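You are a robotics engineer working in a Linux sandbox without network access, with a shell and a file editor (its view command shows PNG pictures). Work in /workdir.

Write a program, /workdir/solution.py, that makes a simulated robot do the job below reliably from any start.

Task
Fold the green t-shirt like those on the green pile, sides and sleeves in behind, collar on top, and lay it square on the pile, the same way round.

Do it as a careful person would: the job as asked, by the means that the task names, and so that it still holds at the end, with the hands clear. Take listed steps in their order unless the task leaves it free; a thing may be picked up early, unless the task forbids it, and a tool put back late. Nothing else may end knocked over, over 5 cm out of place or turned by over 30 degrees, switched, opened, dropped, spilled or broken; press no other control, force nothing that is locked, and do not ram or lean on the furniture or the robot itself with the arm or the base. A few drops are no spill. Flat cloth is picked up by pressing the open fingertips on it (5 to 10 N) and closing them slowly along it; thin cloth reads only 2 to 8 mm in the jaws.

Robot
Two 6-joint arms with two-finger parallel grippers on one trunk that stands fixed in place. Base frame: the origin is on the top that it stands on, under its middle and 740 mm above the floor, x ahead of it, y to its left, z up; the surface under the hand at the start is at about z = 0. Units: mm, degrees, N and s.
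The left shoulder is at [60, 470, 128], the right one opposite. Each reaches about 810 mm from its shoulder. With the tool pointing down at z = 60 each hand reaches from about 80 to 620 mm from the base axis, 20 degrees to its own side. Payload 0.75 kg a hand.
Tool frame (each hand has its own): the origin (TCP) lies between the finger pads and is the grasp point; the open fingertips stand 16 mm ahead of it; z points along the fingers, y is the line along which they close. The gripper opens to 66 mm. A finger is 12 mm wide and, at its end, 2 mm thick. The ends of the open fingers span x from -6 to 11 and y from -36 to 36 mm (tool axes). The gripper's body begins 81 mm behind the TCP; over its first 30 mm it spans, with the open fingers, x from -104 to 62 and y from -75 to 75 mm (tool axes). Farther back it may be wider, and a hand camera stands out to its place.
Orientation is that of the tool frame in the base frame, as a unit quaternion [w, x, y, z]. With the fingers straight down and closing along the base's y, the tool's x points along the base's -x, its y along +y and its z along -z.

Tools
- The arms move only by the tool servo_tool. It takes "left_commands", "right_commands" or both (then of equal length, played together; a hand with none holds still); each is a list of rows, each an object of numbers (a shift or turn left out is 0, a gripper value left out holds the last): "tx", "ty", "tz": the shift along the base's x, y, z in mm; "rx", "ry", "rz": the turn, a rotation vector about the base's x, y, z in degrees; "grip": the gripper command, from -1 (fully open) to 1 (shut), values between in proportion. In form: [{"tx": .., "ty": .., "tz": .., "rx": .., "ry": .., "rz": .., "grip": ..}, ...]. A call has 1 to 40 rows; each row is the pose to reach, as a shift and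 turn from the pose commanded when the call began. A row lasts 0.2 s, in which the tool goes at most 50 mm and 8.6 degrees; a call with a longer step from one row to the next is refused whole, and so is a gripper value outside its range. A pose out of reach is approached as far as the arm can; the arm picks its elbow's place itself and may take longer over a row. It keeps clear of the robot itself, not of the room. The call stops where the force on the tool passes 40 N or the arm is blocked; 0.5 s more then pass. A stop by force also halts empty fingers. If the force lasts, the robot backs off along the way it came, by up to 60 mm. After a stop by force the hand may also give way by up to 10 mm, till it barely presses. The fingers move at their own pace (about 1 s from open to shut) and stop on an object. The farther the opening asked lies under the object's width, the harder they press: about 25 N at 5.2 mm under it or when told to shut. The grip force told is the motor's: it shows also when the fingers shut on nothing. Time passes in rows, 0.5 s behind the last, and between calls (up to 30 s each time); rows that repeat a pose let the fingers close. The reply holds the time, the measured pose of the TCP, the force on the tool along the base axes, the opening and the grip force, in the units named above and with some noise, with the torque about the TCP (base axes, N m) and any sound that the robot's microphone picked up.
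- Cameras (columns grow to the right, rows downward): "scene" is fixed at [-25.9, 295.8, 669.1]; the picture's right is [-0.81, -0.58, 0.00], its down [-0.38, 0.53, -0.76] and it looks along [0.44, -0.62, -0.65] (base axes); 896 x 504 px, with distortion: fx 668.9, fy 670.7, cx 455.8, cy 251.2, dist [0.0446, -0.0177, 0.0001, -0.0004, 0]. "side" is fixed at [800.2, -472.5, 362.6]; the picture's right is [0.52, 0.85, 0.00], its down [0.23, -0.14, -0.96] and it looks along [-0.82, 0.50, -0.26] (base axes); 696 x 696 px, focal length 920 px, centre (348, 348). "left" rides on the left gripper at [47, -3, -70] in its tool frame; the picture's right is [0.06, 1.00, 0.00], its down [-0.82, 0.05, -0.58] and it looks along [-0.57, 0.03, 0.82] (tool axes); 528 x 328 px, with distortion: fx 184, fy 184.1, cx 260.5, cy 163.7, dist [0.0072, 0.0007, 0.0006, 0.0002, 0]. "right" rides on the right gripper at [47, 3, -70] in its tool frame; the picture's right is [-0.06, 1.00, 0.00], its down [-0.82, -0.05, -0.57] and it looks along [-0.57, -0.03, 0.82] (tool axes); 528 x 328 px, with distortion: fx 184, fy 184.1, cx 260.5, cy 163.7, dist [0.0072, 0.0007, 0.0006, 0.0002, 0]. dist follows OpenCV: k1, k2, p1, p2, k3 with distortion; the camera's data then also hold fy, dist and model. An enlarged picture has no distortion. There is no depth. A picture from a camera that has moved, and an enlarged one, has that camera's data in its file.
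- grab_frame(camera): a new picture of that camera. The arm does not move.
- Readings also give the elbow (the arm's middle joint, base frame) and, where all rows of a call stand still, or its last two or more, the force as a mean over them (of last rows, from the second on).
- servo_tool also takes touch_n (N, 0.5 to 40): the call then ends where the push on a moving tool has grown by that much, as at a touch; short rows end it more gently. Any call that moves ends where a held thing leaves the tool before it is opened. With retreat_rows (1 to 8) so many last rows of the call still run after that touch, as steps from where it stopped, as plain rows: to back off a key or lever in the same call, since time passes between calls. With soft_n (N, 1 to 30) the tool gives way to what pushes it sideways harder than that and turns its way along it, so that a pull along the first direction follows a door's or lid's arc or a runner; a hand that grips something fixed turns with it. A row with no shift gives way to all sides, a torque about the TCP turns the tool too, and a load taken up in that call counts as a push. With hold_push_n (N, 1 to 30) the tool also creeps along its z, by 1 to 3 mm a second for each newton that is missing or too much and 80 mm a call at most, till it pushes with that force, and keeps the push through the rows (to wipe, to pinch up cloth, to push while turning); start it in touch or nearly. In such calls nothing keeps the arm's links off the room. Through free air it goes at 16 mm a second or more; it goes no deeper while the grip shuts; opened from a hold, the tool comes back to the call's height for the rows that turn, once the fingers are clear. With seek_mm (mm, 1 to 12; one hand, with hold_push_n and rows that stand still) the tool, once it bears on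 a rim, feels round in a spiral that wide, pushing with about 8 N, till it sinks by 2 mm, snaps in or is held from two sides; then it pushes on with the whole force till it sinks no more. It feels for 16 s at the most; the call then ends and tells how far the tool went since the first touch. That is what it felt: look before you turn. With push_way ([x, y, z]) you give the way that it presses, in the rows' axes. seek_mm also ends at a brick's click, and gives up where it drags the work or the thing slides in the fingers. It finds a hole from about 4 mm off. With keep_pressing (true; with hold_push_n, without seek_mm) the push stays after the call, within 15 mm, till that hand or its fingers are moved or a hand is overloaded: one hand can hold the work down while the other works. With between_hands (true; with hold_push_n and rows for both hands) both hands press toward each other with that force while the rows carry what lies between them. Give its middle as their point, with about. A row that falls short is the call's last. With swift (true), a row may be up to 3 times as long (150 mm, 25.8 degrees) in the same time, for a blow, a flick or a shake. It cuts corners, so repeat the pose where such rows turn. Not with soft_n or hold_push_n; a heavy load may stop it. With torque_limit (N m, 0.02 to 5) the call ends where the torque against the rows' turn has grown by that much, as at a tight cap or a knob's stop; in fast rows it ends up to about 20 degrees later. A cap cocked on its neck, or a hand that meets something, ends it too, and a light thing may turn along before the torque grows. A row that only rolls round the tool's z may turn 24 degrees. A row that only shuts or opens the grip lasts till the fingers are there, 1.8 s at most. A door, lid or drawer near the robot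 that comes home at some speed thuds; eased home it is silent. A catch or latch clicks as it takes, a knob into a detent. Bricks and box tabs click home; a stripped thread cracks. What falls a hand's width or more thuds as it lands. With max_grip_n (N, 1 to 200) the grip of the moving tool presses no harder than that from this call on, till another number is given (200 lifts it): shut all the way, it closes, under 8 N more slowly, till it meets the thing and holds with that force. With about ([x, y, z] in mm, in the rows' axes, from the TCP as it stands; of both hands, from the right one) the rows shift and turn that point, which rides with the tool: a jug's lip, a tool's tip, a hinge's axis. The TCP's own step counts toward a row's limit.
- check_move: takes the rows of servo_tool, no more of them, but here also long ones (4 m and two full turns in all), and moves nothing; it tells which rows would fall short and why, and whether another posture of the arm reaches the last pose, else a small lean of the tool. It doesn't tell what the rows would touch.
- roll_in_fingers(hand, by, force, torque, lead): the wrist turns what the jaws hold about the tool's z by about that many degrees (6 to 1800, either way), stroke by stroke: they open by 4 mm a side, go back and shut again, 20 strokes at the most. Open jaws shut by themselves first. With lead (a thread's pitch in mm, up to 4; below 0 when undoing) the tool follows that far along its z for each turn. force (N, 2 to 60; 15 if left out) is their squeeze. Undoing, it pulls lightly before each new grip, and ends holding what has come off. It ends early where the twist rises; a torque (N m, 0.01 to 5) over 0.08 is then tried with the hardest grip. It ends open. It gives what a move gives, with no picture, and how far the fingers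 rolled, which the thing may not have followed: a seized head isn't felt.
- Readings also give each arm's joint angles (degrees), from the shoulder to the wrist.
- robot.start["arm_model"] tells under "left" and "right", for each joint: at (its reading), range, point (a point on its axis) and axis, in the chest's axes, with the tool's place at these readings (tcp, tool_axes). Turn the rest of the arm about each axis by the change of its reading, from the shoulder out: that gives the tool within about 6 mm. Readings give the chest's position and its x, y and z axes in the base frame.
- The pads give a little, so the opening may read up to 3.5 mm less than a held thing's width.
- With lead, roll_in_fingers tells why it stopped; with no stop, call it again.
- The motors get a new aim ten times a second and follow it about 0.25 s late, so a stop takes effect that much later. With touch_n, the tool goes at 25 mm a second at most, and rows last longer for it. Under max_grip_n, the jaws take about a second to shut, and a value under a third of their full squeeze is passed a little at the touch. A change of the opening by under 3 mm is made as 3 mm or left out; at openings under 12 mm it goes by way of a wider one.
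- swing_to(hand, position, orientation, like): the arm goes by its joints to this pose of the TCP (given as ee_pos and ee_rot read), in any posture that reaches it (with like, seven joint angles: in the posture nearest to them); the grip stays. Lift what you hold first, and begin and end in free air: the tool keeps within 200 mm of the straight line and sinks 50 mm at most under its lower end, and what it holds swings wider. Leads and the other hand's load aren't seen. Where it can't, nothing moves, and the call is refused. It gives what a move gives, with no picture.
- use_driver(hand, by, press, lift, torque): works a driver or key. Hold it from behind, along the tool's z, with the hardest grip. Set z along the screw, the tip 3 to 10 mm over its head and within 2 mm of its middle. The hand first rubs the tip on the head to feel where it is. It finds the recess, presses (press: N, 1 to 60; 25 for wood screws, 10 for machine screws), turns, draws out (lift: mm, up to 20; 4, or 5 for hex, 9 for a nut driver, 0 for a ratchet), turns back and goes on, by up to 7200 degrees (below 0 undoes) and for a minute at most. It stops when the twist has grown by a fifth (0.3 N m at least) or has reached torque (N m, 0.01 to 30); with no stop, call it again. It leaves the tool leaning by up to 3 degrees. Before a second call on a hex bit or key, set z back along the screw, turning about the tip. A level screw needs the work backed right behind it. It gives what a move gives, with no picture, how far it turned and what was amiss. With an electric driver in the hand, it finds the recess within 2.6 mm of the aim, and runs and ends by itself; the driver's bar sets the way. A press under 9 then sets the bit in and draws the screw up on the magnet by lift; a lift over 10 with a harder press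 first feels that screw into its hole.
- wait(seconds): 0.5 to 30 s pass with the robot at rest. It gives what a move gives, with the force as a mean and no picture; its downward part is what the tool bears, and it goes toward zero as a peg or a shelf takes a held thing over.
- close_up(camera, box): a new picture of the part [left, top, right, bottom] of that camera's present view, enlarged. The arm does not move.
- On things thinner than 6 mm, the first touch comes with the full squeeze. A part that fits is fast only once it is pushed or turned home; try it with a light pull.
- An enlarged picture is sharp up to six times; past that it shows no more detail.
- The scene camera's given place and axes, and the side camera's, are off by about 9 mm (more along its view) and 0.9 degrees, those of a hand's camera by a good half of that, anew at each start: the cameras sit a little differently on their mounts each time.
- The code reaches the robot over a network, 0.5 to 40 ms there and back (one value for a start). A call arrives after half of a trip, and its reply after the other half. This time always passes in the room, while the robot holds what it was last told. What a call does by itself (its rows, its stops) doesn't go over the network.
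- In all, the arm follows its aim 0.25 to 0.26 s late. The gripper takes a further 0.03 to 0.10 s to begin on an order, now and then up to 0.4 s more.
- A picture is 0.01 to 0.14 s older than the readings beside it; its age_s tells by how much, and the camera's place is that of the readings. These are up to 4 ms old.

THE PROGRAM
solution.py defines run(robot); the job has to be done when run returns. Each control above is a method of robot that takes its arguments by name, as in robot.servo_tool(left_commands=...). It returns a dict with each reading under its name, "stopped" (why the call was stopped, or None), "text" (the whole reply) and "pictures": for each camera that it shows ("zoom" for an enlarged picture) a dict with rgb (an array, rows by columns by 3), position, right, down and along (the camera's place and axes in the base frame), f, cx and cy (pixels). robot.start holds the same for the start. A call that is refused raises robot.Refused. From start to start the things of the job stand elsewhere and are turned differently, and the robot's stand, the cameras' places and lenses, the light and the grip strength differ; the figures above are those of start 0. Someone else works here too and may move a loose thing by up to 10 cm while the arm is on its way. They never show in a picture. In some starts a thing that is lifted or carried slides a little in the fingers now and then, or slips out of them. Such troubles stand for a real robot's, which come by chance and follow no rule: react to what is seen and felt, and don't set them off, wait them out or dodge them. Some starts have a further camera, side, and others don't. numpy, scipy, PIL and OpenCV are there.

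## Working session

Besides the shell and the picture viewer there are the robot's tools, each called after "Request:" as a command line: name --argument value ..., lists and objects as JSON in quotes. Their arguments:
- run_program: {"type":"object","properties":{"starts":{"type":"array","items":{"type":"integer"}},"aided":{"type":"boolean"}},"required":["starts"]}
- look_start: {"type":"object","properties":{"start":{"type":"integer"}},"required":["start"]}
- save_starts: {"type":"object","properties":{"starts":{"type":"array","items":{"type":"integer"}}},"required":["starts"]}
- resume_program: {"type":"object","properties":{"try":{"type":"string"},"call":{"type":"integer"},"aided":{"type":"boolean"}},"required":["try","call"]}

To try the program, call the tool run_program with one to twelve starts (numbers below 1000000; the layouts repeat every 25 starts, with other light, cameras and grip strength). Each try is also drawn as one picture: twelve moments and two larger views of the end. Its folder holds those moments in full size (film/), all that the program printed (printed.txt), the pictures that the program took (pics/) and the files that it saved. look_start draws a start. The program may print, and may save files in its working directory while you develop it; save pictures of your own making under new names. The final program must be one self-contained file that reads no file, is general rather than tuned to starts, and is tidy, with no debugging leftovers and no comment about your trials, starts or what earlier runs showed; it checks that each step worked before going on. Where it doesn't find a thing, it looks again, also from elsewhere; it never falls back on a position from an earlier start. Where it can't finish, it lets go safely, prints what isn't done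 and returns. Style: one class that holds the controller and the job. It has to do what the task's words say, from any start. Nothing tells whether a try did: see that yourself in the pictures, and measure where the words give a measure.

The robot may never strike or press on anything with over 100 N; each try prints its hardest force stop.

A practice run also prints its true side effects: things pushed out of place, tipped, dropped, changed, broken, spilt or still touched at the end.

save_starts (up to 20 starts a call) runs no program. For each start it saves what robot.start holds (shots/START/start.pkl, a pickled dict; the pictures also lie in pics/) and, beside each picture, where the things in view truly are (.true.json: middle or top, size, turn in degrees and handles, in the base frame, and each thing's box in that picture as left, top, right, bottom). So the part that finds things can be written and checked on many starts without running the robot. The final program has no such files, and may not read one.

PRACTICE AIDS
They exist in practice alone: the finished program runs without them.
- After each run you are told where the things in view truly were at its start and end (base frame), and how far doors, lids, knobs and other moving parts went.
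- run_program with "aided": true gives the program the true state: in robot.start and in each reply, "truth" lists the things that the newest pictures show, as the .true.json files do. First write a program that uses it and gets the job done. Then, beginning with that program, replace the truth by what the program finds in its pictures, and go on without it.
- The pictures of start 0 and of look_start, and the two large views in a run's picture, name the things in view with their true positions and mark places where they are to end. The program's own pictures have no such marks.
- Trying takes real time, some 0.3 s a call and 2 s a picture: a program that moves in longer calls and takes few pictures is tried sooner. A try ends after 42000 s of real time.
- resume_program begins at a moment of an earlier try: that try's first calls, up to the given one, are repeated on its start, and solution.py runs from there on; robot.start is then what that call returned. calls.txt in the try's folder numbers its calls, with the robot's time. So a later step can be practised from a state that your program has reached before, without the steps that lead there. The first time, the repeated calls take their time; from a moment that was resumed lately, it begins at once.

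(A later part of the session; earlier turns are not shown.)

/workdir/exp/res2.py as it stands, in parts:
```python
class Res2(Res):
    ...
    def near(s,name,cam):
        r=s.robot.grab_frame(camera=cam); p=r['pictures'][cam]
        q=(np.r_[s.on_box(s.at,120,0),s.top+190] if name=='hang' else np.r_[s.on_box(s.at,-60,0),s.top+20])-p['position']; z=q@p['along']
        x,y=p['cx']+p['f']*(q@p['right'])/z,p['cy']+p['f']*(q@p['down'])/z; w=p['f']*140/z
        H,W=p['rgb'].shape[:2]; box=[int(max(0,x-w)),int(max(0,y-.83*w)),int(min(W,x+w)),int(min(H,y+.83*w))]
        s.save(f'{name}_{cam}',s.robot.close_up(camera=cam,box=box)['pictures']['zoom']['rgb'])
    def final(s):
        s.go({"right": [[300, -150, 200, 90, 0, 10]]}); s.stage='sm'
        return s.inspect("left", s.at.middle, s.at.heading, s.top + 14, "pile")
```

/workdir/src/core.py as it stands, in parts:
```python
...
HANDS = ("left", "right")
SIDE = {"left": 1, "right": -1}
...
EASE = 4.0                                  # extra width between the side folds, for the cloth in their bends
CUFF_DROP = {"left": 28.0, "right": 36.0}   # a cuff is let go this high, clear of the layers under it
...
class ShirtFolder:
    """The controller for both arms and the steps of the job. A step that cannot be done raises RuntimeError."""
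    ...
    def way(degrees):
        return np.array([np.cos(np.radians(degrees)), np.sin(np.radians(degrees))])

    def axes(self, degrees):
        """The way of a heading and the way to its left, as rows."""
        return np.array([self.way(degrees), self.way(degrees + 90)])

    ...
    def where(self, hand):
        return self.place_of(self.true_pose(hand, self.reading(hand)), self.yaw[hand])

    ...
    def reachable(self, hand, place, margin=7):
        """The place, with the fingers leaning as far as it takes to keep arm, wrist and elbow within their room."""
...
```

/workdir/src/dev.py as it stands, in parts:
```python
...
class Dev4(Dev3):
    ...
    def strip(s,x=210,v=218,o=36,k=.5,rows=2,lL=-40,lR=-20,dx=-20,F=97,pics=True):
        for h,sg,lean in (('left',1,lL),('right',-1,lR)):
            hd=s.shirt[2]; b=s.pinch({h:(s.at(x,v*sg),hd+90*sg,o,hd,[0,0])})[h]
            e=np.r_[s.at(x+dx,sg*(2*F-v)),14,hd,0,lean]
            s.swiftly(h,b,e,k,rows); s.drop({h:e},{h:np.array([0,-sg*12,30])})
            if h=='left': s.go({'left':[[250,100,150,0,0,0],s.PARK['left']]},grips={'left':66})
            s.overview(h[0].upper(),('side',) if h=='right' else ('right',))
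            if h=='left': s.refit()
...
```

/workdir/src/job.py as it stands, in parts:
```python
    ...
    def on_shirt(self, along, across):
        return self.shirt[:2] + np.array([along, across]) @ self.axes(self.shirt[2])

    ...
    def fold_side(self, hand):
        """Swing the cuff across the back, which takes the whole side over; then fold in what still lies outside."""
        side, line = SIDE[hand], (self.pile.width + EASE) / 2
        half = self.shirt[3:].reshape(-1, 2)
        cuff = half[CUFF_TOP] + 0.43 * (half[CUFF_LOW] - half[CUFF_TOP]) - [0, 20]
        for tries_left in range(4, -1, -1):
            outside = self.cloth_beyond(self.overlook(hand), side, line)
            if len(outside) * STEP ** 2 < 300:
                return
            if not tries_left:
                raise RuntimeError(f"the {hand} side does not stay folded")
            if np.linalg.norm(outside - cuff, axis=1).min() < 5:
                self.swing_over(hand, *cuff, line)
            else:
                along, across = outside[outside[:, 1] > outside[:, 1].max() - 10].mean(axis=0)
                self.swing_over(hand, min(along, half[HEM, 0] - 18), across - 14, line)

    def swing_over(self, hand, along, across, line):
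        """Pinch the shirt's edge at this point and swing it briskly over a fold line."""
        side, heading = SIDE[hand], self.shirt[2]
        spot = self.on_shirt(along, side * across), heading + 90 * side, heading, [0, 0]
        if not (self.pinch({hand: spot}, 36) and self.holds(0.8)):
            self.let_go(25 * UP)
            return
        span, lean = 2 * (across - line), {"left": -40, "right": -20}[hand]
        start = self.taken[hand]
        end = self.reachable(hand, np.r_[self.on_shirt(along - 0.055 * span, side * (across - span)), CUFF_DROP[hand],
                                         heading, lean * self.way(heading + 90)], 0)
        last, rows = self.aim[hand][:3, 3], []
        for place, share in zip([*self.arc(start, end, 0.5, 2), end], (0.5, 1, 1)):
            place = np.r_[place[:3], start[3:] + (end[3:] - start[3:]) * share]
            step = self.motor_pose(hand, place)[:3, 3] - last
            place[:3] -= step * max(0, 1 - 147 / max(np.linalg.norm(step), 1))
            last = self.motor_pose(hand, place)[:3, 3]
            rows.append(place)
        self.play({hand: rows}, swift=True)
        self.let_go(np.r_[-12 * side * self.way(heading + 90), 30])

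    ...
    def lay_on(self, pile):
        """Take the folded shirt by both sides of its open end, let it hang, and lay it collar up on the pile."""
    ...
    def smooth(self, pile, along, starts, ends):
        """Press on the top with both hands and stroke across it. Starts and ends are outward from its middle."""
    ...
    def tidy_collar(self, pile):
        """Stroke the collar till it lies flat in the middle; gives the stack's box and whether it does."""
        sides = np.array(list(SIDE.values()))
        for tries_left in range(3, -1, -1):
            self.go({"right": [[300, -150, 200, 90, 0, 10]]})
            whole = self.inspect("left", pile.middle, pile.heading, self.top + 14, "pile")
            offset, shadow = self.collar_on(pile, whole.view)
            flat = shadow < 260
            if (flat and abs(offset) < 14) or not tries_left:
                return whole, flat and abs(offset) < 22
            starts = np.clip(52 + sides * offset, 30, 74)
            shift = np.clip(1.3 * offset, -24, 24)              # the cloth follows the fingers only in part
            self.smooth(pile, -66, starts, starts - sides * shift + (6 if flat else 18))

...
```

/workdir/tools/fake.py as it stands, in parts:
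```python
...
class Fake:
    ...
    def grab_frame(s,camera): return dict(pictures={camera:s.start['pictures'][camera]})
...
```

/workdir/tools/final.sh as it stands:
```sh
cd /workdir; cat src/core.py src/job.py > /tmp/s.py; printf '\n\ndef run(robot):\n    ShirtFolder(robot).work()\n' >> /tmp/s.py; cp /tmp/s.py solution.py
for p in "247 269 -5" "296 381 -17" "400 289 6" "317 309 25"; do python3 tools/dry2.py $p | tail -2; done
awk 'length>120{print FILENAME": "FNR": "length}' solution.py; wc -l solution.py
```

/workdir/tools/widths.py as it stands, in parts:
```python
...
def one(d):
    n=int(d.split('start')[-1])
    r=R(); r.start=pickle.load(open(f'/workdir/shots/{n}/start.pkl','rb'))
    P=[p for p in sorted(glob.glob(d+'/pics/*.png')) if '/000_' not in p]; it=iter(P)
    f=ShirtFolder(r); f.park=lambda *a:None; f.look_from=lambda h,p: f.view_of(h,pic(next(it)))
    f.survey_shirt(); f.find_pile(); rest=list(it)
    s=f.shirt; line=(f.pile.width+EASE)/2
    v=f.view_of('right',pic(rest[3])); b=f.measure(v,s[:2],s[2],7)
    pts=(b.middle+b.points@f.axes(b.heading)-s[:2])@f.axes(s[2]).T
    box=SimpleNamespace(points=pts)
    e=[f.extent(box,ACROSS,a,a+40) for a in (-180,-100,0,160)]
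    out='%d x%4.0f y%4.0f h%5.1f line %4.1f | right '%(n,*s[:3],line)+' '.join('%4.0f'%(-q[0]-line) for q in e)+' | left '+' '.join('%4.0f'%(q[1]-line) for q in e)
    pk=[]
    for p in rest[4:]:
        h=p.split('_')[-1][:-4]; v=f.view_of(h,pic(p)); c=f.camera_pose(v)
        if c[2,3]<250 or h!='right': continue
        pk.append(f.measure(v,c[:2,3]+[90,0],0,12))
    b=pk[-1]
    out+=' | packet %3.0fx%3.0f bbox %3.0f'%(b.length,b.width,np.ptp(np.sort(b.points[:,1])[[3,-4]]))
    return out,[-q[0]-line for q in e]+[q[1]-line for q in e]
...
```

```bash
cd /workdir && python3 - <<'EOF'
import cv2,glob,numpy as np
ims=[cv2.imread(p) for p in sorted(glob.glob('runs/07[6-9]_start*/strip.jpg'))]
W=max(i.shape[1] for i in ims)
cv2.imwrite('view/m4.jpg',np.vstack([cv2.copyMakeBorder(i,0,0,0,W-i.shape[1],0) for i in ims]))
EOF
for d in runs/07[6-9]_start*; do echo $d; head -8 $d/log.txt | cut -c1-210; done
```

```text
runs/076_start277
t=221.8 n=15 l on pile [-38.  151.1] want [186.5 292.1  54.  -80.5   2.4 -16.9] err [-2.9 -0.8  7.  -0.3 -1.3  0.3] F [-0.6, -1.6, 2.0] 
t=221.8 n=15 r on pile [ -34.9 -156. ] want [236.5  -6.6  54.   99.5  -3.   17.8] err [ 0.8 -4.5  8.3 -0.7  0.9  0.5] F [1.4, 0.6, 1.5] 
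t=222.9 n=3 l on pile [-33.  144.9] want [187.7 285.2  24.  -80.5   3.  -17.8] err [ 1.9  0.8 -0.6  0.4  0.  -0.5] F [0.8, -0.9, 1.8] 
t=222.9 n=3 r on pile [ -36.5 -148.7] want [235.4   0.3  24.   99.5  -3.   17.8] err [-0.8 -4.5 -5.  -0.5 -0.3 -0.6] F [-2.9, -3.9, 0.7] 
t=224.7 n=6 l on pile [-38.4 100.4] want [195.9 235.8  24.  -80.5   3.  -17.8] err [-4.3  5.3 -5.  -0.1 -0.5  0.8] F [-1.3, 3.5, -0.3] 
t=224.7 n=6 r on pile [-34.9 -96. ] want [227.1  49.6  24.   99.5  -3.   17.8] err [ 0.3 -1.5 -3.4  0.6 -0.2  0. ] F [-2.1, -6.8, 2.2] 
t=226.1 n=4 l on pile [-36.4 135.6] want [188.5 280.2 150.  -80.5  -3.2  -8.6] err [-0.7 -4.  -4.  -0.4 -0.5  0.4] F [0.3, -0.6, -2.3] 
t=226.1 n=4 r on pile [ -37.5 -133.4] want [234.5   5.2 150.   99.5  -3.   17.8] err [ -3.5   5.5 -11.8   0.7  -0.6  -1.1] F [-1.3, -0.3, -2.4] 
runs/077_start292
t=216.9 n=15 l on pile [-37.2 151. ] want [323.4 296.5  54.  -81.    2.8 -17.8] err [-2.3  0.6  8.7  0.4 -1.1 -0.6] F [0.4, -0.4, 2.4] 
t=216.9 n=15 r on pile [ -36.1 -153.5] want [370.4   0.   54.   99.   -2.8  17.8] err [-0.5 -3.6  6.5 -0.6  0.9  0.2] F [0.0, 0.8, 1.4] 
t=217.8 n=2 l on pile [-33.4 144.8] want [324.5 289.6  24.  -81.    2.8 -17.8] err [ 1.3  1.9 -1.3  0.2  0.  -0.3] F [2.0, -0.2, 0.7] 
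t=217.8 n=2 r on pile [ -37.8 -145.7] want [369.3   7.   24.   99.   -2.8  17.8] err [-2.3 -3.  -4.4 -0.1 -0.2 -0.3] F [-1.9, -3.2, 1.0] 
t=219.6 n=6 l on pile [-39.7  99. ] want [332.3 240.2  24.  -81.    2.8 -17.8] err [-5.6  5.1 -5.8 -0.5 -0.7  0.6] F [-3.0, 4.4, 0.5] 
t=219.6 n=6 r on pile [-34.8 -96.9] want [361.5  56.3  24.   99.   -2.8  17.8] err [ 0.8 -3.7 -4.9  0.6 -0.6 -0.5] F [-5.0, -10.8, -0.1] 
t=221.0 n=4 l on pile [-36.4 132.3] want [325.3 284.7 150.  -81.    2.8 -17.8] err [-0.5 -6.  -5.8 -0.6 -0.9  0.2] F [-0.1, 0.2, -2.1] 
t=221.0 n=4 r on pile [ -38.2 -127.9] want [368.5  11.9 150.   99.   -2.8  17.8] err [ -4.7   9.5 -13.7   0.1  -1.1  -0.6] F [-0.5, -0.1, -1.8] 
runs/078_start289
t=218.1 n=15 l on pile [-37.4 152.6] want [257.9 291.5  54.  -80.    3.1 -17.7] err [-2.4 -0.2  8.2 -0.3 -1.4 -0.4] F [0.0, -1.3, 2.0] 
t=218.1 n=15 r on pile [ -33.9 -158.5] want [310.8  -8.7  54.  100.   -3.1  17.7] err [ 2.1 -5.8  6.3 -1.1  0.8  0.4] F [0.0, 1.0, 1.0] 
t=219.0 n=2 l on pile [-33.2 147.3] want [259.1 284.6  24.  -80.    3.1 -17.7] err [ 1.5  2.2 -0.7  0.6 -0.2  0. ] F [0.7, 0.2, 1.3] 
t=219.0 n=2 r on pile [ -36.2 -149.5] want [309.6  -1.8  24.  100.   -3.1  17.7] err [-0.5 -4.3 -5.8 -0.3 -0.1 -0.3] F [-1.8, -4.0, 0.6] 
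t=220.7 n=6 l on pile [-41.1 101.8] want [267.8 235.4  24.  -80.    3.1 -17.7] err [-7.1  5.2 -3.9 -0.4 -0.7  0.5] F [-2.0, 2.0, 0.0] 
t=220.7 n=6 r on pile [-35.4 -96.2] want [300.9  47.5  24.  100.   -3.1  17.7] err [-0.3 -0.9 -2.8  0.6 -0.4 -0.5] F [-3.6, -7.4, 1.3] 
t=222.1 n=4 l on pile [-34.6 132.8] want [259.9 279.7 150.  -80.    3.1 -17.7] err [ 1.7 -7.4 -7.4 -0.3 -0.1  0.3] F [-0.5, -0.1, -2.4] 
t=222.1 n=4 r on pile [ -40.9 -133.2] want [308.7   3.1 150.  100.   -3.1  17.7] err [ -7.1   6.  -12.3   0.3  -0.9  -0.6] F [-0.2, -0.6, -3.4] 
runs/079_start268
t=221.0 n=15 l on pile [-37.4 149.5] want [366.3 288.2  54.  -80.5   3.  -17.8] err [-2.1 -1.8  7.9 -0.1 -1.3 -0.7] F [0.7, -0.1, 2.4] 
t=221.0 n=15 r on pile [ -39.  -153.7] want [416.1  -9.5  54.   99.5  -3.   17.8] err [-3.5 -3.4  5.9 -0.5  0.6  0.3] F [1.2, 1.0, 1.7] 
t=222.0 n=2 l on pile [-35.1 146.7] want [367.5 281.3  24.  -80.5   3.  -17.8] err [-0.5  2.7  0.2  0.5  0.3  0.1] F [1.0, -0.3, 1.4] 
t=222.0 n=2 r on pile [ -36.2 -149.6] want [415.   -2.6  24.   99.5  -3.   17.8] err [-0.3 -5.8 -7.4 -0.4 -0.7 -0.5] F [-5.1, -6.3, -0.4] 
t=223.8 n=6 l on pile [-36.8 101.3] want [375.7 232.   24.  -80.5   3.  -17.8] err [-2.9  7.  -6.6  0.2 -0.8  0.4] F [-6.9, 6.4, 2.4] 
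t=223.8 n=6 r on pile [-30.6 -96.8] want [406.7  46.7  24.   99.5  -3.   17.8] err [ 4.8 -2.1 -1.9  0.6  0.  -0.4] F [-6.3, -12.2, -0.3] 
t=225.4 n=4 l on pile [-37.3 131.9] want [368.3 276.4 150.  -80.5   3.  -17.8] err [-1.2 -7.3 -8.9 -0.7 -0.9  0.4] F [-0.6, -0.4, -1.7] 
t=225.4 n=4 r on pile [ -39.7 -128.4] want [414.2   2.3 150.   99.5  -3.   17.8] err [-6.3  9.6 -9.9  0.4 -0.7 -0.5] F [3.9, 4.6, 0.4] 
```

View /workdir/view/m4.jpg

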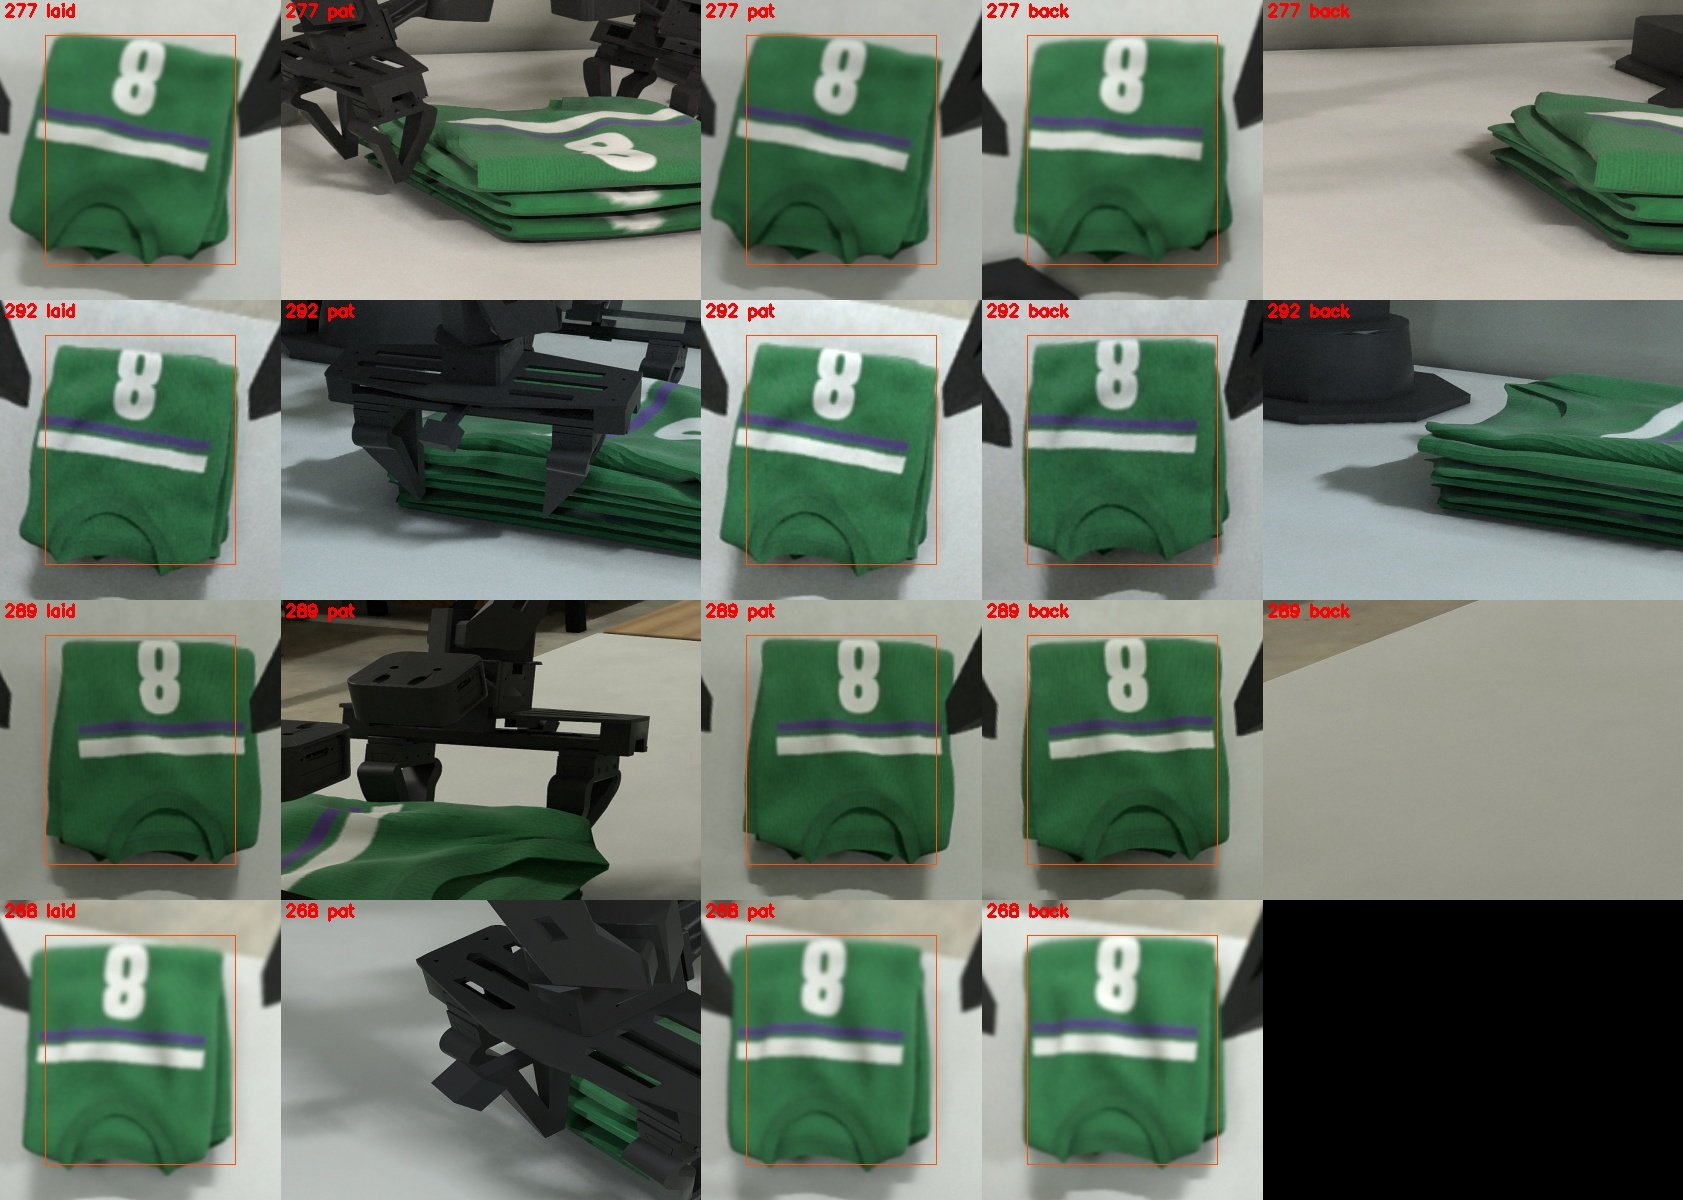

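```bash
cd /workdir && sed -i 's/^289 .*/289 314 266 324 265 211 267 312 275 88/' view/t074.txt && cp exp/states.py exp/states_old.py && OMP_NUM_THREADS=1 OPENBLAS_NUM_THREADS=1 python3 tools/state2.py 070:268 072:275 072:277 074:286 074:287 074:289 074:292 074:294 > exp/states.py
cat > exp/p2.py <<'EOF'
class X(Res2):
    def snap(s,name):
        if name in('grip','hang','laid','on'):
            try: s.near(name,'side')
            except Exception as e: pass
        r=s.robot.grab_frame(camera='scene'); T=r.get('truth',[])
        S=[t for t in T if t['name']=='green t-shirt']; p=s.packet if name in('pk','grip','lift') else s.at
        f=lambda q:np.round(np.c_[(np.array(q,ndmin=2)[:,:2]-p.middle)@s.axes(p.heading).T,np.array(q,ndmin=2)[:,2]])
        g=lambda q:' '.join(f'{a:.0f},{b:.0f},{c:.0f}' for a,b,c in f(q))
        P=sorted([t for t in T if t['name'].startswith('folded')],key=lambda t:-t['centre'][2])
        if S:
            t=S[0]
            print(s.N,name,'| corners',g(t['corners']),'| mid',g(t['centre']),'| neck',g(t['neck']),'| hands',g([s.where(h)[:3] for h in HANDS]),'| w',[s.state[h+'_width'] for h in HANDS],'| Fy',[s.state[h+'_force'][1] for h in HANDS],*(['| pile',g(P[0]['centre'])] if P and name=='hang' else []))
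    def carry(s,steps,speed):
        if len(steps)==1 and not hasattr(s,'first'): s.first=1; s.snap('grip')
        if len(steps)==5:
            ok=ShirtFolder.carry(s,steps[:2],speed); s.snap('touch'); ok=ShirtFolder.carry(s,steps[2:],speed); s.snap('laid'); return ok
        ok=ShirtFolder.carry(s,steps,speed); s.snap('hang' if len(steps)==4 else 'lift'); return ok
    def clamp(s,spots):
        s.snap('pk'); print('   spots',[np.round((spots[h][0]-s.packet.middle)@s.axes(s.packet.heading).T) for h in HANDS],'narrow',s.narrowest); return super().clamp(spots)
def run(robot):
    s=X(robot); pile=s.at
    s.lay_on(pile); s.smooth(pile,-64,39,72); s.smooth(pile,82,55,55); s.final()
EOF
cd /workdir; cat src/core.py src/job.py src/wrap.py exp/snap.py exp/states.py exp/res.py exp/res2.py exp/p2.py > solution.py; python3 -m py_compile solution.py
```

```text
072:277 call 109 clock 164.8 strip 456 narrow 189.0 pile [246. 149.] 9.5 True
070:268 call 109 clock 163.9 strip 459 narrow 183.02797613967272 pile [426. 145.] 9.5 True
072:275 call 109 clock 162.9 strip 462 narrow 177.0 pile [382. 144.] 10.0 True
074:286 call 109 clock 168.1 strip 456 narrow 173.0 pile [316. 145.] 8.5 True
074:289 call 109 clock 166.3 strip 464 narrow 185.21630959889796 pile [319. 147.] 10.0 True
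074:294 call 112 clock 168.7 strip 458 narrow 185.2861192246471 pile [310. 149.] 9.5 True
074:292 call 109 clock 164.3 strip 459 narrow 179.54196306939312 pile [381. 154.] 9.0 True
074:287 call 112 clock 165.0 strip 462 narrow 185.28611922464705 pile [403. 145.] 9.5 True
```

Request:
resume_program --try "070_start268" --call 109 --aided true

```text
start 268: the program ran to its end; ended at 219 s after 49 calls; force stops 0; side effects: sports pile was pushed out of place; picture: runs/080_start268/film.png
truly, at the start (base frame, mm): green t-shirt middle [279.0, -100.0, 2.0], its own corners (two of the hem, then the upper outer ends) [[510.0, 67.0, 2.0], [510.0, -266.0, 2.0], [164.0, -352.0, 3.0], [164.0, 152.0, 3.0]], the middle of its top edge [76.0, -100.0, 2.0], 100% lying open; folded green t-shirt middle [400.0, 289.0, 31.0], turned 96.0 degrees; folded green t-shirt middle [398.0, 293.0, 10.0], turned 94.0 degrees
truly, at the end (base frame, mm): green t-shirt middle [426.0, 157.0, 52.0], its own corners (two of the hem, then the upper outer ends) [[341.0, 94.0, 49.0], [313.0, 203.0, 45.0], [415.0, 123.0, 47.0], [421.0, 163.0, 50.0]], the middle of its top edge [313.0, 137.0, 43.0], 29% lying open; folded green t-shirt middle [420.0, 145.0, 31.0], turned 99.0 degrees; folded green t-shirt middle [418.0, 145.0, 10.0], turned 97.0 degrees
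268 pk | corners -102,-93,22 98,-88,5 96,94,4 -110,97,14 | mid -12,3,12 | neck 104,4,2 | hands 60,97,61 57,-98,64 | w [65.9, 65.9] | Fy [-2.0, 2.0]
   spots [array([66., 52.]), array([ 66., -54.])] narrow 183.02797613967272
268 grip | corners -93,-94,22 99,-71,6 118,56,2 -104,96,16 | mid -7,3,12 | neck 104,5,2 | hands 67,52,8 68,-54,6 | w [8.2, 7.8] | Fy [-1.8, 0.1]
268 lift | corners -103,-94,22 111,-50,22 105,55,16 -110,96,12 | mid -14,1,22 | neck 94,-0,6 | hands 55,57,32 56,-60,44 | w [7.8, 7.0] | Fy [-9.3, 4.5]
268 hang | corners 118,114,110 107,-85,240 142,-69,72 146,116,98 | mid 129,16,165 | neck 161,0,263 | hands 122,58,246 127,-59,236 | w [7.7, 6.7] | Fy [-0.4, -5.3] | pile -6,2,31
268 touch | corners 67,93,167 66,-92,172 132,-80,56 128,107,40 | mid 91,10,104 | neck 111,3,190 | hands 75,58,180 74,-58,170 | w [7.7, 6.7] | Fy [-2.0, 2.0]
268 laid | corners -80,87,88 -77,-74,86 94,-86,44 102,104,48 | mid 8,11,56 | neck -88,6,69 | hands -59,66,62 -64,-57,56 | w [7.8, 7.4] | Fy [-6.4, 11.3]
268 on | corners -96,103,47 -87,-88,52 96,-85,65 99,104,46 | mid 6,10,54 | neck -96,2,63 | hands -62,133,124 -62,-123,117 | w [36.0, 36.5] | Fy [-0.8, 0.6]
268 sm1 | corners -101,110,46 -105,-78,57 93,-86,46 99,104,46 | mid 2,12,53 | neck -113,11,43 | hands -65,89,128 -56,-90,123 | w [24.0, 24.3] | Fy [-0.6, 0.3]
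268 sm2 | corners -101,110,46 -90,-93,53 94,-86,45 99,103,45 | mid 2,12,52 | neck -113,11,43 | hands 73,60,122 77,-58,111 | w [24.0, 24.3] | Fy [0.0, 2.2]
```

Request:
resume_program --try "074_start289" --call 109 --aided true

```text
start 289: the program ran to its end; ended at 219 s after 49 calls; force stops 0; side effects: sports pile was pushed out of place; picture: runs/081_start289/film.png
truly, at the start (base frame, mm): green t-shirt middle [279.0, -100.0, 2.0], its own corners (two of the hem, then the upper outer ends) [[510.0, 67.0, 2.0], [510.0, -266.0, 2.0], [164.0, -352.0, 3.0], [164.0, 152.0, 3.0]], the middle of its top edge [76.0, -100.0, 2.0], 100% lying open; folded green t-shirt middle [314.0, 266.0, 31.0], turned 88.0 degrees; folded green t-shirt middle [316.0, 277.0, 10.0], turned 85.0 degrees
truly, at the end (base frame, mm): green t-shirt middle [334.0, 144.0, 52.0], its own corners (two of the hem, then the upper outer ends) [[254.0, 55.0, 48.0], [226.0, 180.0, 48.0], [325.0, 109.0, 47.0], [351.0, 152.0, 51.0]], the middle of its top edge [225.0, 118.0, 44.0], 30% lying open; folded green t-shirt middle [316.0, 144.0, 31.0], turned 99.0 degrees; folded green t-shirt middle [314.0, 145.0, 10.0], turned 96.0 degrees
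289 pk | corners -111,-94,16 95,-95,6 98,86,4 -110,94,8 | mid -13,-3,11 | neck 102,-5,2 | hands 63,90,58 58,-95,62 | w [66.0, 66.0] | Fy [-0.4, 0.1]
   spots [array([67., 58.]), array([ 67., -61.])] narrow 185.21630959889796
289 grip | corners -106,-93,17 117,-62,2 101,73,5 -102,95,9 | mid -8,-4,11 | neck 106,-8,2 | hands 69,57,6 70,-63,9 | w [6.6, 7.6] | Fy [0.0, -0.2]
289 lift | corners -109,-96,13 110,-61,25 95,63,26 -106,93,8 | mid -13,-5,19 | neck 97,-12,3 | hands 57,64,29 59,-67,43 | w [6.5, 7.2] | Fy [-9.1, 4.2]
289 hang | corners 123,98,111 115,-92,104 135,-104,196 189,48,254 | mid 133,-2,171 | neck 176,2,244 | hands 124,66,252 128,-66,238 | w [6.3, 6.9] | Fy [-0.8, -5.1] | pile -3,-3,31
289 touch | corners 79,94,164 73,-102,145 138,-79,27 131,112,42 | mid 100,3,102 | neck 131,-2,167 | hands 78,65,190 76,-65,169 | w [6.3, 6.9] | Fy [-2.0, 8.3]
289 laid | corners -65,90,93 -67,-91,86 106,-96,60 111,94,49 | mid 17,-2,57 | neck -61,14,67 | hands -59,74,68 -61,-66,63 | w [6.8, 7.3] | Fy [-6.3, 11.4]
289 on | corners -87,88,58 -83,-108,49 107,-97,57 110,93,48 | mid 16,-4,54 | neck -70,14,47 | hands -62,138,126 -65,-133,122 | w [35.7, 36.1] | Fy [-0.5, -0.3]
289 sm1 | corners -88,99,46 -83,-116,47 108,-97,56 109,92,53 | mid 13,-7,53 | neck -97,-13,44 | hands -68,87,129 -60,-87,125 | w [23.7, 24.1] | Fy [0.4, -0.5]
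289 sm2 | corners -88,99,46 -83,-116,44 110,-96,57 110,92,49 | mid 14,-6,52 | neck -97,-13,44 | hands 74,61,127 77,-57,116 | w [23.7, 24.1] | Fy [-0.1, -1.0]
```

Request:
resume_program --try "074_start292" --call 109 --aided true

```text
start 292: the program ran to its end; ended at 214 s after 49 calls; force stops 0; side effects: sports pile was pushed out of place; picture: runs/082_start292/film.png
truly, at the start (base frame, mm): green t-shirt middle [279.0, -100.0, 2.0], its own corners (two of the hem, then the upper outer ends) [[510.0, 67.0, 2.0], [510.0, -266.0, 2.0], [164.0, -352.0, 3.0], [164.0, 152.0, 3.0]], the middle of its top edge [76.0, -100.0, 2.0], 100% lying open; folded green t-shirt middle [360.0, 307.0, 31.0], turned 96.0 degrees; folded green t-shirt middle [358.0, 311.0, 10.0], turned 93.0 degrees
truly, at the end (base frame, mm): green t-shirt middle [376.0, 158.0, 52.0], its own corners (two of the hem, then the upper outer ends) [[277.0, 103.0, 47.0], [277.0, 185.0, 47.0], [358.0, 111.0, 48.0], [357.0, 204.0, 55.0]], the middle of its top edge [271.0, 153.0, 50.0], 27% lying open; folded green t-shirt middle [375.0, 155.0, 31.0], turned 99.0 degrees; folded green t-shirt middle [373.0, 153.0, 10.0], turned 98.0 degrees
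292 pk | corners -108,-90,21 87,-93,24 91,103,3 -109,87,22 | mid -11,3,11 | neck 100,12,2 | hands 57,101,57 56,-94,63 | w [65.9, 65.6] | Fy [-3.4, 1.0]
   spots [array([64., 56.]), array([ 64., -53.])] narrow 179.54196306939312
292 grip | corners -97,-93,22 117,-41,2 115,62,4 -106,85,22 | mid -6,2,11 | neck 102,11,2 | hands 65,56,12 66,-56,1 | w [8.4, 8.4] | Fy [-0.5, -1.2]
292 lift | corners -101,-96,18 107,-42,32 106,66,17 -112,80,21 | mid -10,1,24 | neck 93,11,17 | hands 55,64,34 57,-60,44 | w [8.2, 8.2] | Fy [-8.3, 5.2]
292 hang | corners 97,91,94 102,-81,261 138,-82,90 135,92,178 | mid 118,7,168 | neck 158,6,241 | hands 120,61,244 124,-63,234 | w [7.7, 7.8] | Fy [0.0, -5.2] | pile -6,2,31
292 touch | corners 62,93,156 62,-86,120 129,-85,34 125,94,41 | mid 84,6,106 | neck 107,3,168 | hands 75,62,180 74,-60,160 | w [7.7, 7.7] | Fy [-1.9, 8.5]
292 laid | corners -82,89,76 -94,-67,87 80,-93,47 96,85,53 | mid -2,7,56 | neck -93,25,79 | hands -56,68,66 -65,-58,57 | w [7.9, 8.2] | Fy [-6.7, 14.2]
292 on | corners -97,92,51 -111,-80,49 80,-93,45 96,85,51 | mid -3,6,55 | neck -101,29,65 | hands -59,135,127 -60,-127,117 | w [36.2, 36.5] | Fy [-0.8, -0.4]
292 sm1 | corners -94,112,58 -114,-84,42 80,-93,45 95,84,54 | mid -6,5,53 | neck -110,16,50 | hands -67,85,129 -59,-89,123 | w [24.2, 24.5] | Fy [0.8, 0.8]
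292 sm2 | corners -94,112,58 -114,-84,42 80,-93,47 95,84,49 | mid -5,5,52 | neck -109,17,50 | hands 73,60,127 81,-62,115 | w [24.2, 23.5] | Fy [0.3, 3.9]
```

Request:
resume_program --try "072_start277" --call 109 --aided true

```text
start 277: the program ran to its end; ended at 215 s after 49 calls; force stops 0; side effects: sports pile was pushed out of place; picture: runs/083_start277/film.png
truly, at the start (base frame, mm): green t-shirt middle [279.0, -100.0, 2.0], its own corners (two of the hem, then the upper outer ends) [[510.0, 67.0, 2.0], [511.0, -266.0, 2.0], [164.0, -352.0, 3.0], [164.0, 153.0, 3.0]], the middle of its top edge [76.0, -100.0, 2.0], 100% lying open; folded green t-shirt middle [247.0, 269.0, 31.0], turned 85.0 degrees; folded green t-shirt middle [249.0, 282.0, 10.0], turned 83.0 degrees
truly, at the end (base frame, mm): green t-shirt middle [259.0, 138.0, 53.0], its own corners (two of the hem, then the upper outer ends) [[171.0, 85.0, 44.0], [152.0, 181.0, 43.0], [246.0, 97.0, 56.0], [231.0, 174.0, 53.0]], the middle of its top edge [149.0, 138.0, 43.0], 29% lying open; folded green t-shirt middle [246.0, 140.0, 31.0], turned 99.0 degrees; folded green t-shirt middle [244.0, 141.0, 10.0], turned 96.0 degrees
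277 pk | corners -106,86,20 -112,-102,23 93,-101,6 95,87,8 | mid -14,-9,12 | neck 102,0,2 | hands 61,100,58 57,-94,63 | w [65.4, 65.7] | Fy [-1.4, 1.7]
   spots [array([66., 56.]), array([ 66., -52.])] narrow 189.0
277 grip | corners -100,84,21 -100,-104,23 98,-79,6 117,50,2 | mid -8,-8,12 | neck 103,-2,2 | hands 68,55,8 70,-56,4 | w [8.1, 7.5] | Fy [-2.8, -0.6]
277 lift | corners -109,83,18 -109,-104,21 113,-53,27 112,52,13 | mid -14,-9,20 | neck 99,-3,6 | hands 57,61,34 57,-59,43 | w [6.9, 7.2] | Fy [-8.4, 5.8]
277 hang | corners 101,75,86 118,-112,86 144,-107,81 178,41,252 | mid 128,-14,166 | neck 189,-6,230 | hands 127,58,251 124,-63,240 | w [6.3, 6.6] | Fy [-3.1, -4.3] | pile -1,-8,31
277 touch | corners 79,78,180 71,-101,153 137,-100,25 123,86,73 | mid 100,-9,108 | neck 142,-4,171 | hands 78,61,191 74,-59,171 | w [6.3, 6.6] | Fy [-2.6, 8.3]
277 laid | corners -79,65,74 -86,-69,81 98,-112,45 111,76,48 | mid 17,-9,59 | neck -57,16,87 | hands -53,70,71 -61,-62,72 | w [6.6, 7.2] | Fy [-5.7, 6.7]
277 on | corners -77,79,47 -86,-107,54 99,-112,44 111,76,47 | mid 15,-11,56 | neck -72,12,68 | hands -58,137,130 -63,-129,121 | w [36.3, 36.0] | Fy [0.6, -0.9]
277 sm1 | corners -80,94,49 -84,-115,44 98,-112,44 110,74,58 | mid 11,-12,54 | neck -97,5,43 | hands -63,88,133 -62,-84,124 | w [24.3, 24.0] | Fy [2.9, -0.1]
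277 sm2 | corners -80,94,48 -84,-115,43 98,-111,43 114,73,52 | mid 11,-12,53 | neck -97,6,43 | hands 74,63,129 77,-61,117 | w [24.3, 24.0] | Fy [-0.8, -0.9]
```

```bash
cd /workdir && cp src/core.py src/core_074.py && cp src/job.py src/job_074.py && python3 - <<'EOF'
c=open('src/core.py').read(); j=open('src/job.py').read()
old=[l for l in c.split('\n') if l.startswith('EASE =')][0]
c=c.replace(old,'''EASE = {"left": 0.0, "right": 2.0}          # a side's fold lies this far outside the pile's width, for its bend
SLANT = {"left": 0.077, "right": 0.055}     # a cuff swings this much toward the neck, or the hem would lag and flare''')
def sub(a,b):
    global c,j
    assert (c+j).count(a)==1,a
    c=c.replace(a,b); j=j.replace(a,b)
sub('side, line = SIDE[hand], (self.pile.width + EASE) / 2','side, line = SIDE[hand], self.pile.width / 2 + EASE[hand]')
sub('''        end = self.reachable(hand, np.r_[self.on_shirt(along - 0.055 * span, side * (across - span)), CUFF_DROP[hand],
                                         heading, lean * self.way(heading + 90)], 0)
''','''        end = self.reachable(hand, np.r_[self.on_shirt(along - SLANT[hand] * span, side * (across - span)),
                                         CUFF_DROP[hand], heading, lean * self.way(heading + 90)], 0)
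''')
sub('(flat and abs(offset) < 14)','(flat and abs(offset) < 12)')
open('src/core.py','w').write(c); open('src/job.py','w').write(j)
EOF
bash tools/final.sh; diff solution.py src/final_074.py; sed -i 's/line=(f.pile.width+EASE)\/2/line=(f.pile.width+4)\/2/' tools/widths.py
```

```text
The shirt lies folded on the pile.
The shirt lies folded on the pile.
The shirt lies folded on the pile.
The shirt lies folded on the pile.
934 solution.py
26,27c26
< EASE = {"left": 0.0, "right": 2.0}          # a side's fold lies this far outside the pile's width, for its bend
< SLANT = {"left": 0.077, "right": 0.055}     # a cuff swings this much toward the neck, or the hem would lag and flare
---
> EASE = 4.0                                  # extra width between the side folds, for the cloth in their bends
659c658
<         side, line = SIDE[hand], self.pile.width / 2 + EASE[hand]
---
>         side, line = SIDE[hand], (self.pile.width + EASE) / 2
683,684c682,683
<         end = self.reachable(hand, np.r_[self.on_shirt(along - SLANT[hand] * span, side * (across - span)),
<                                          CUFF_DROP[hand], heading, lean * self.way(heading + 90)], 0)
---
>         end = self.reachable(hand, np.r_[self.on_shirt(along - 0.055 * span, side * (across - span)), CUFF_DROP[hand],
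>                                          heading, lean * self.way(heading + 90)], 0)
877c876
<             if (flat and abs(offset) < 12) or not tries_left:
---
>             if (flat and abs(offset) < 14) or not tries_left:
```

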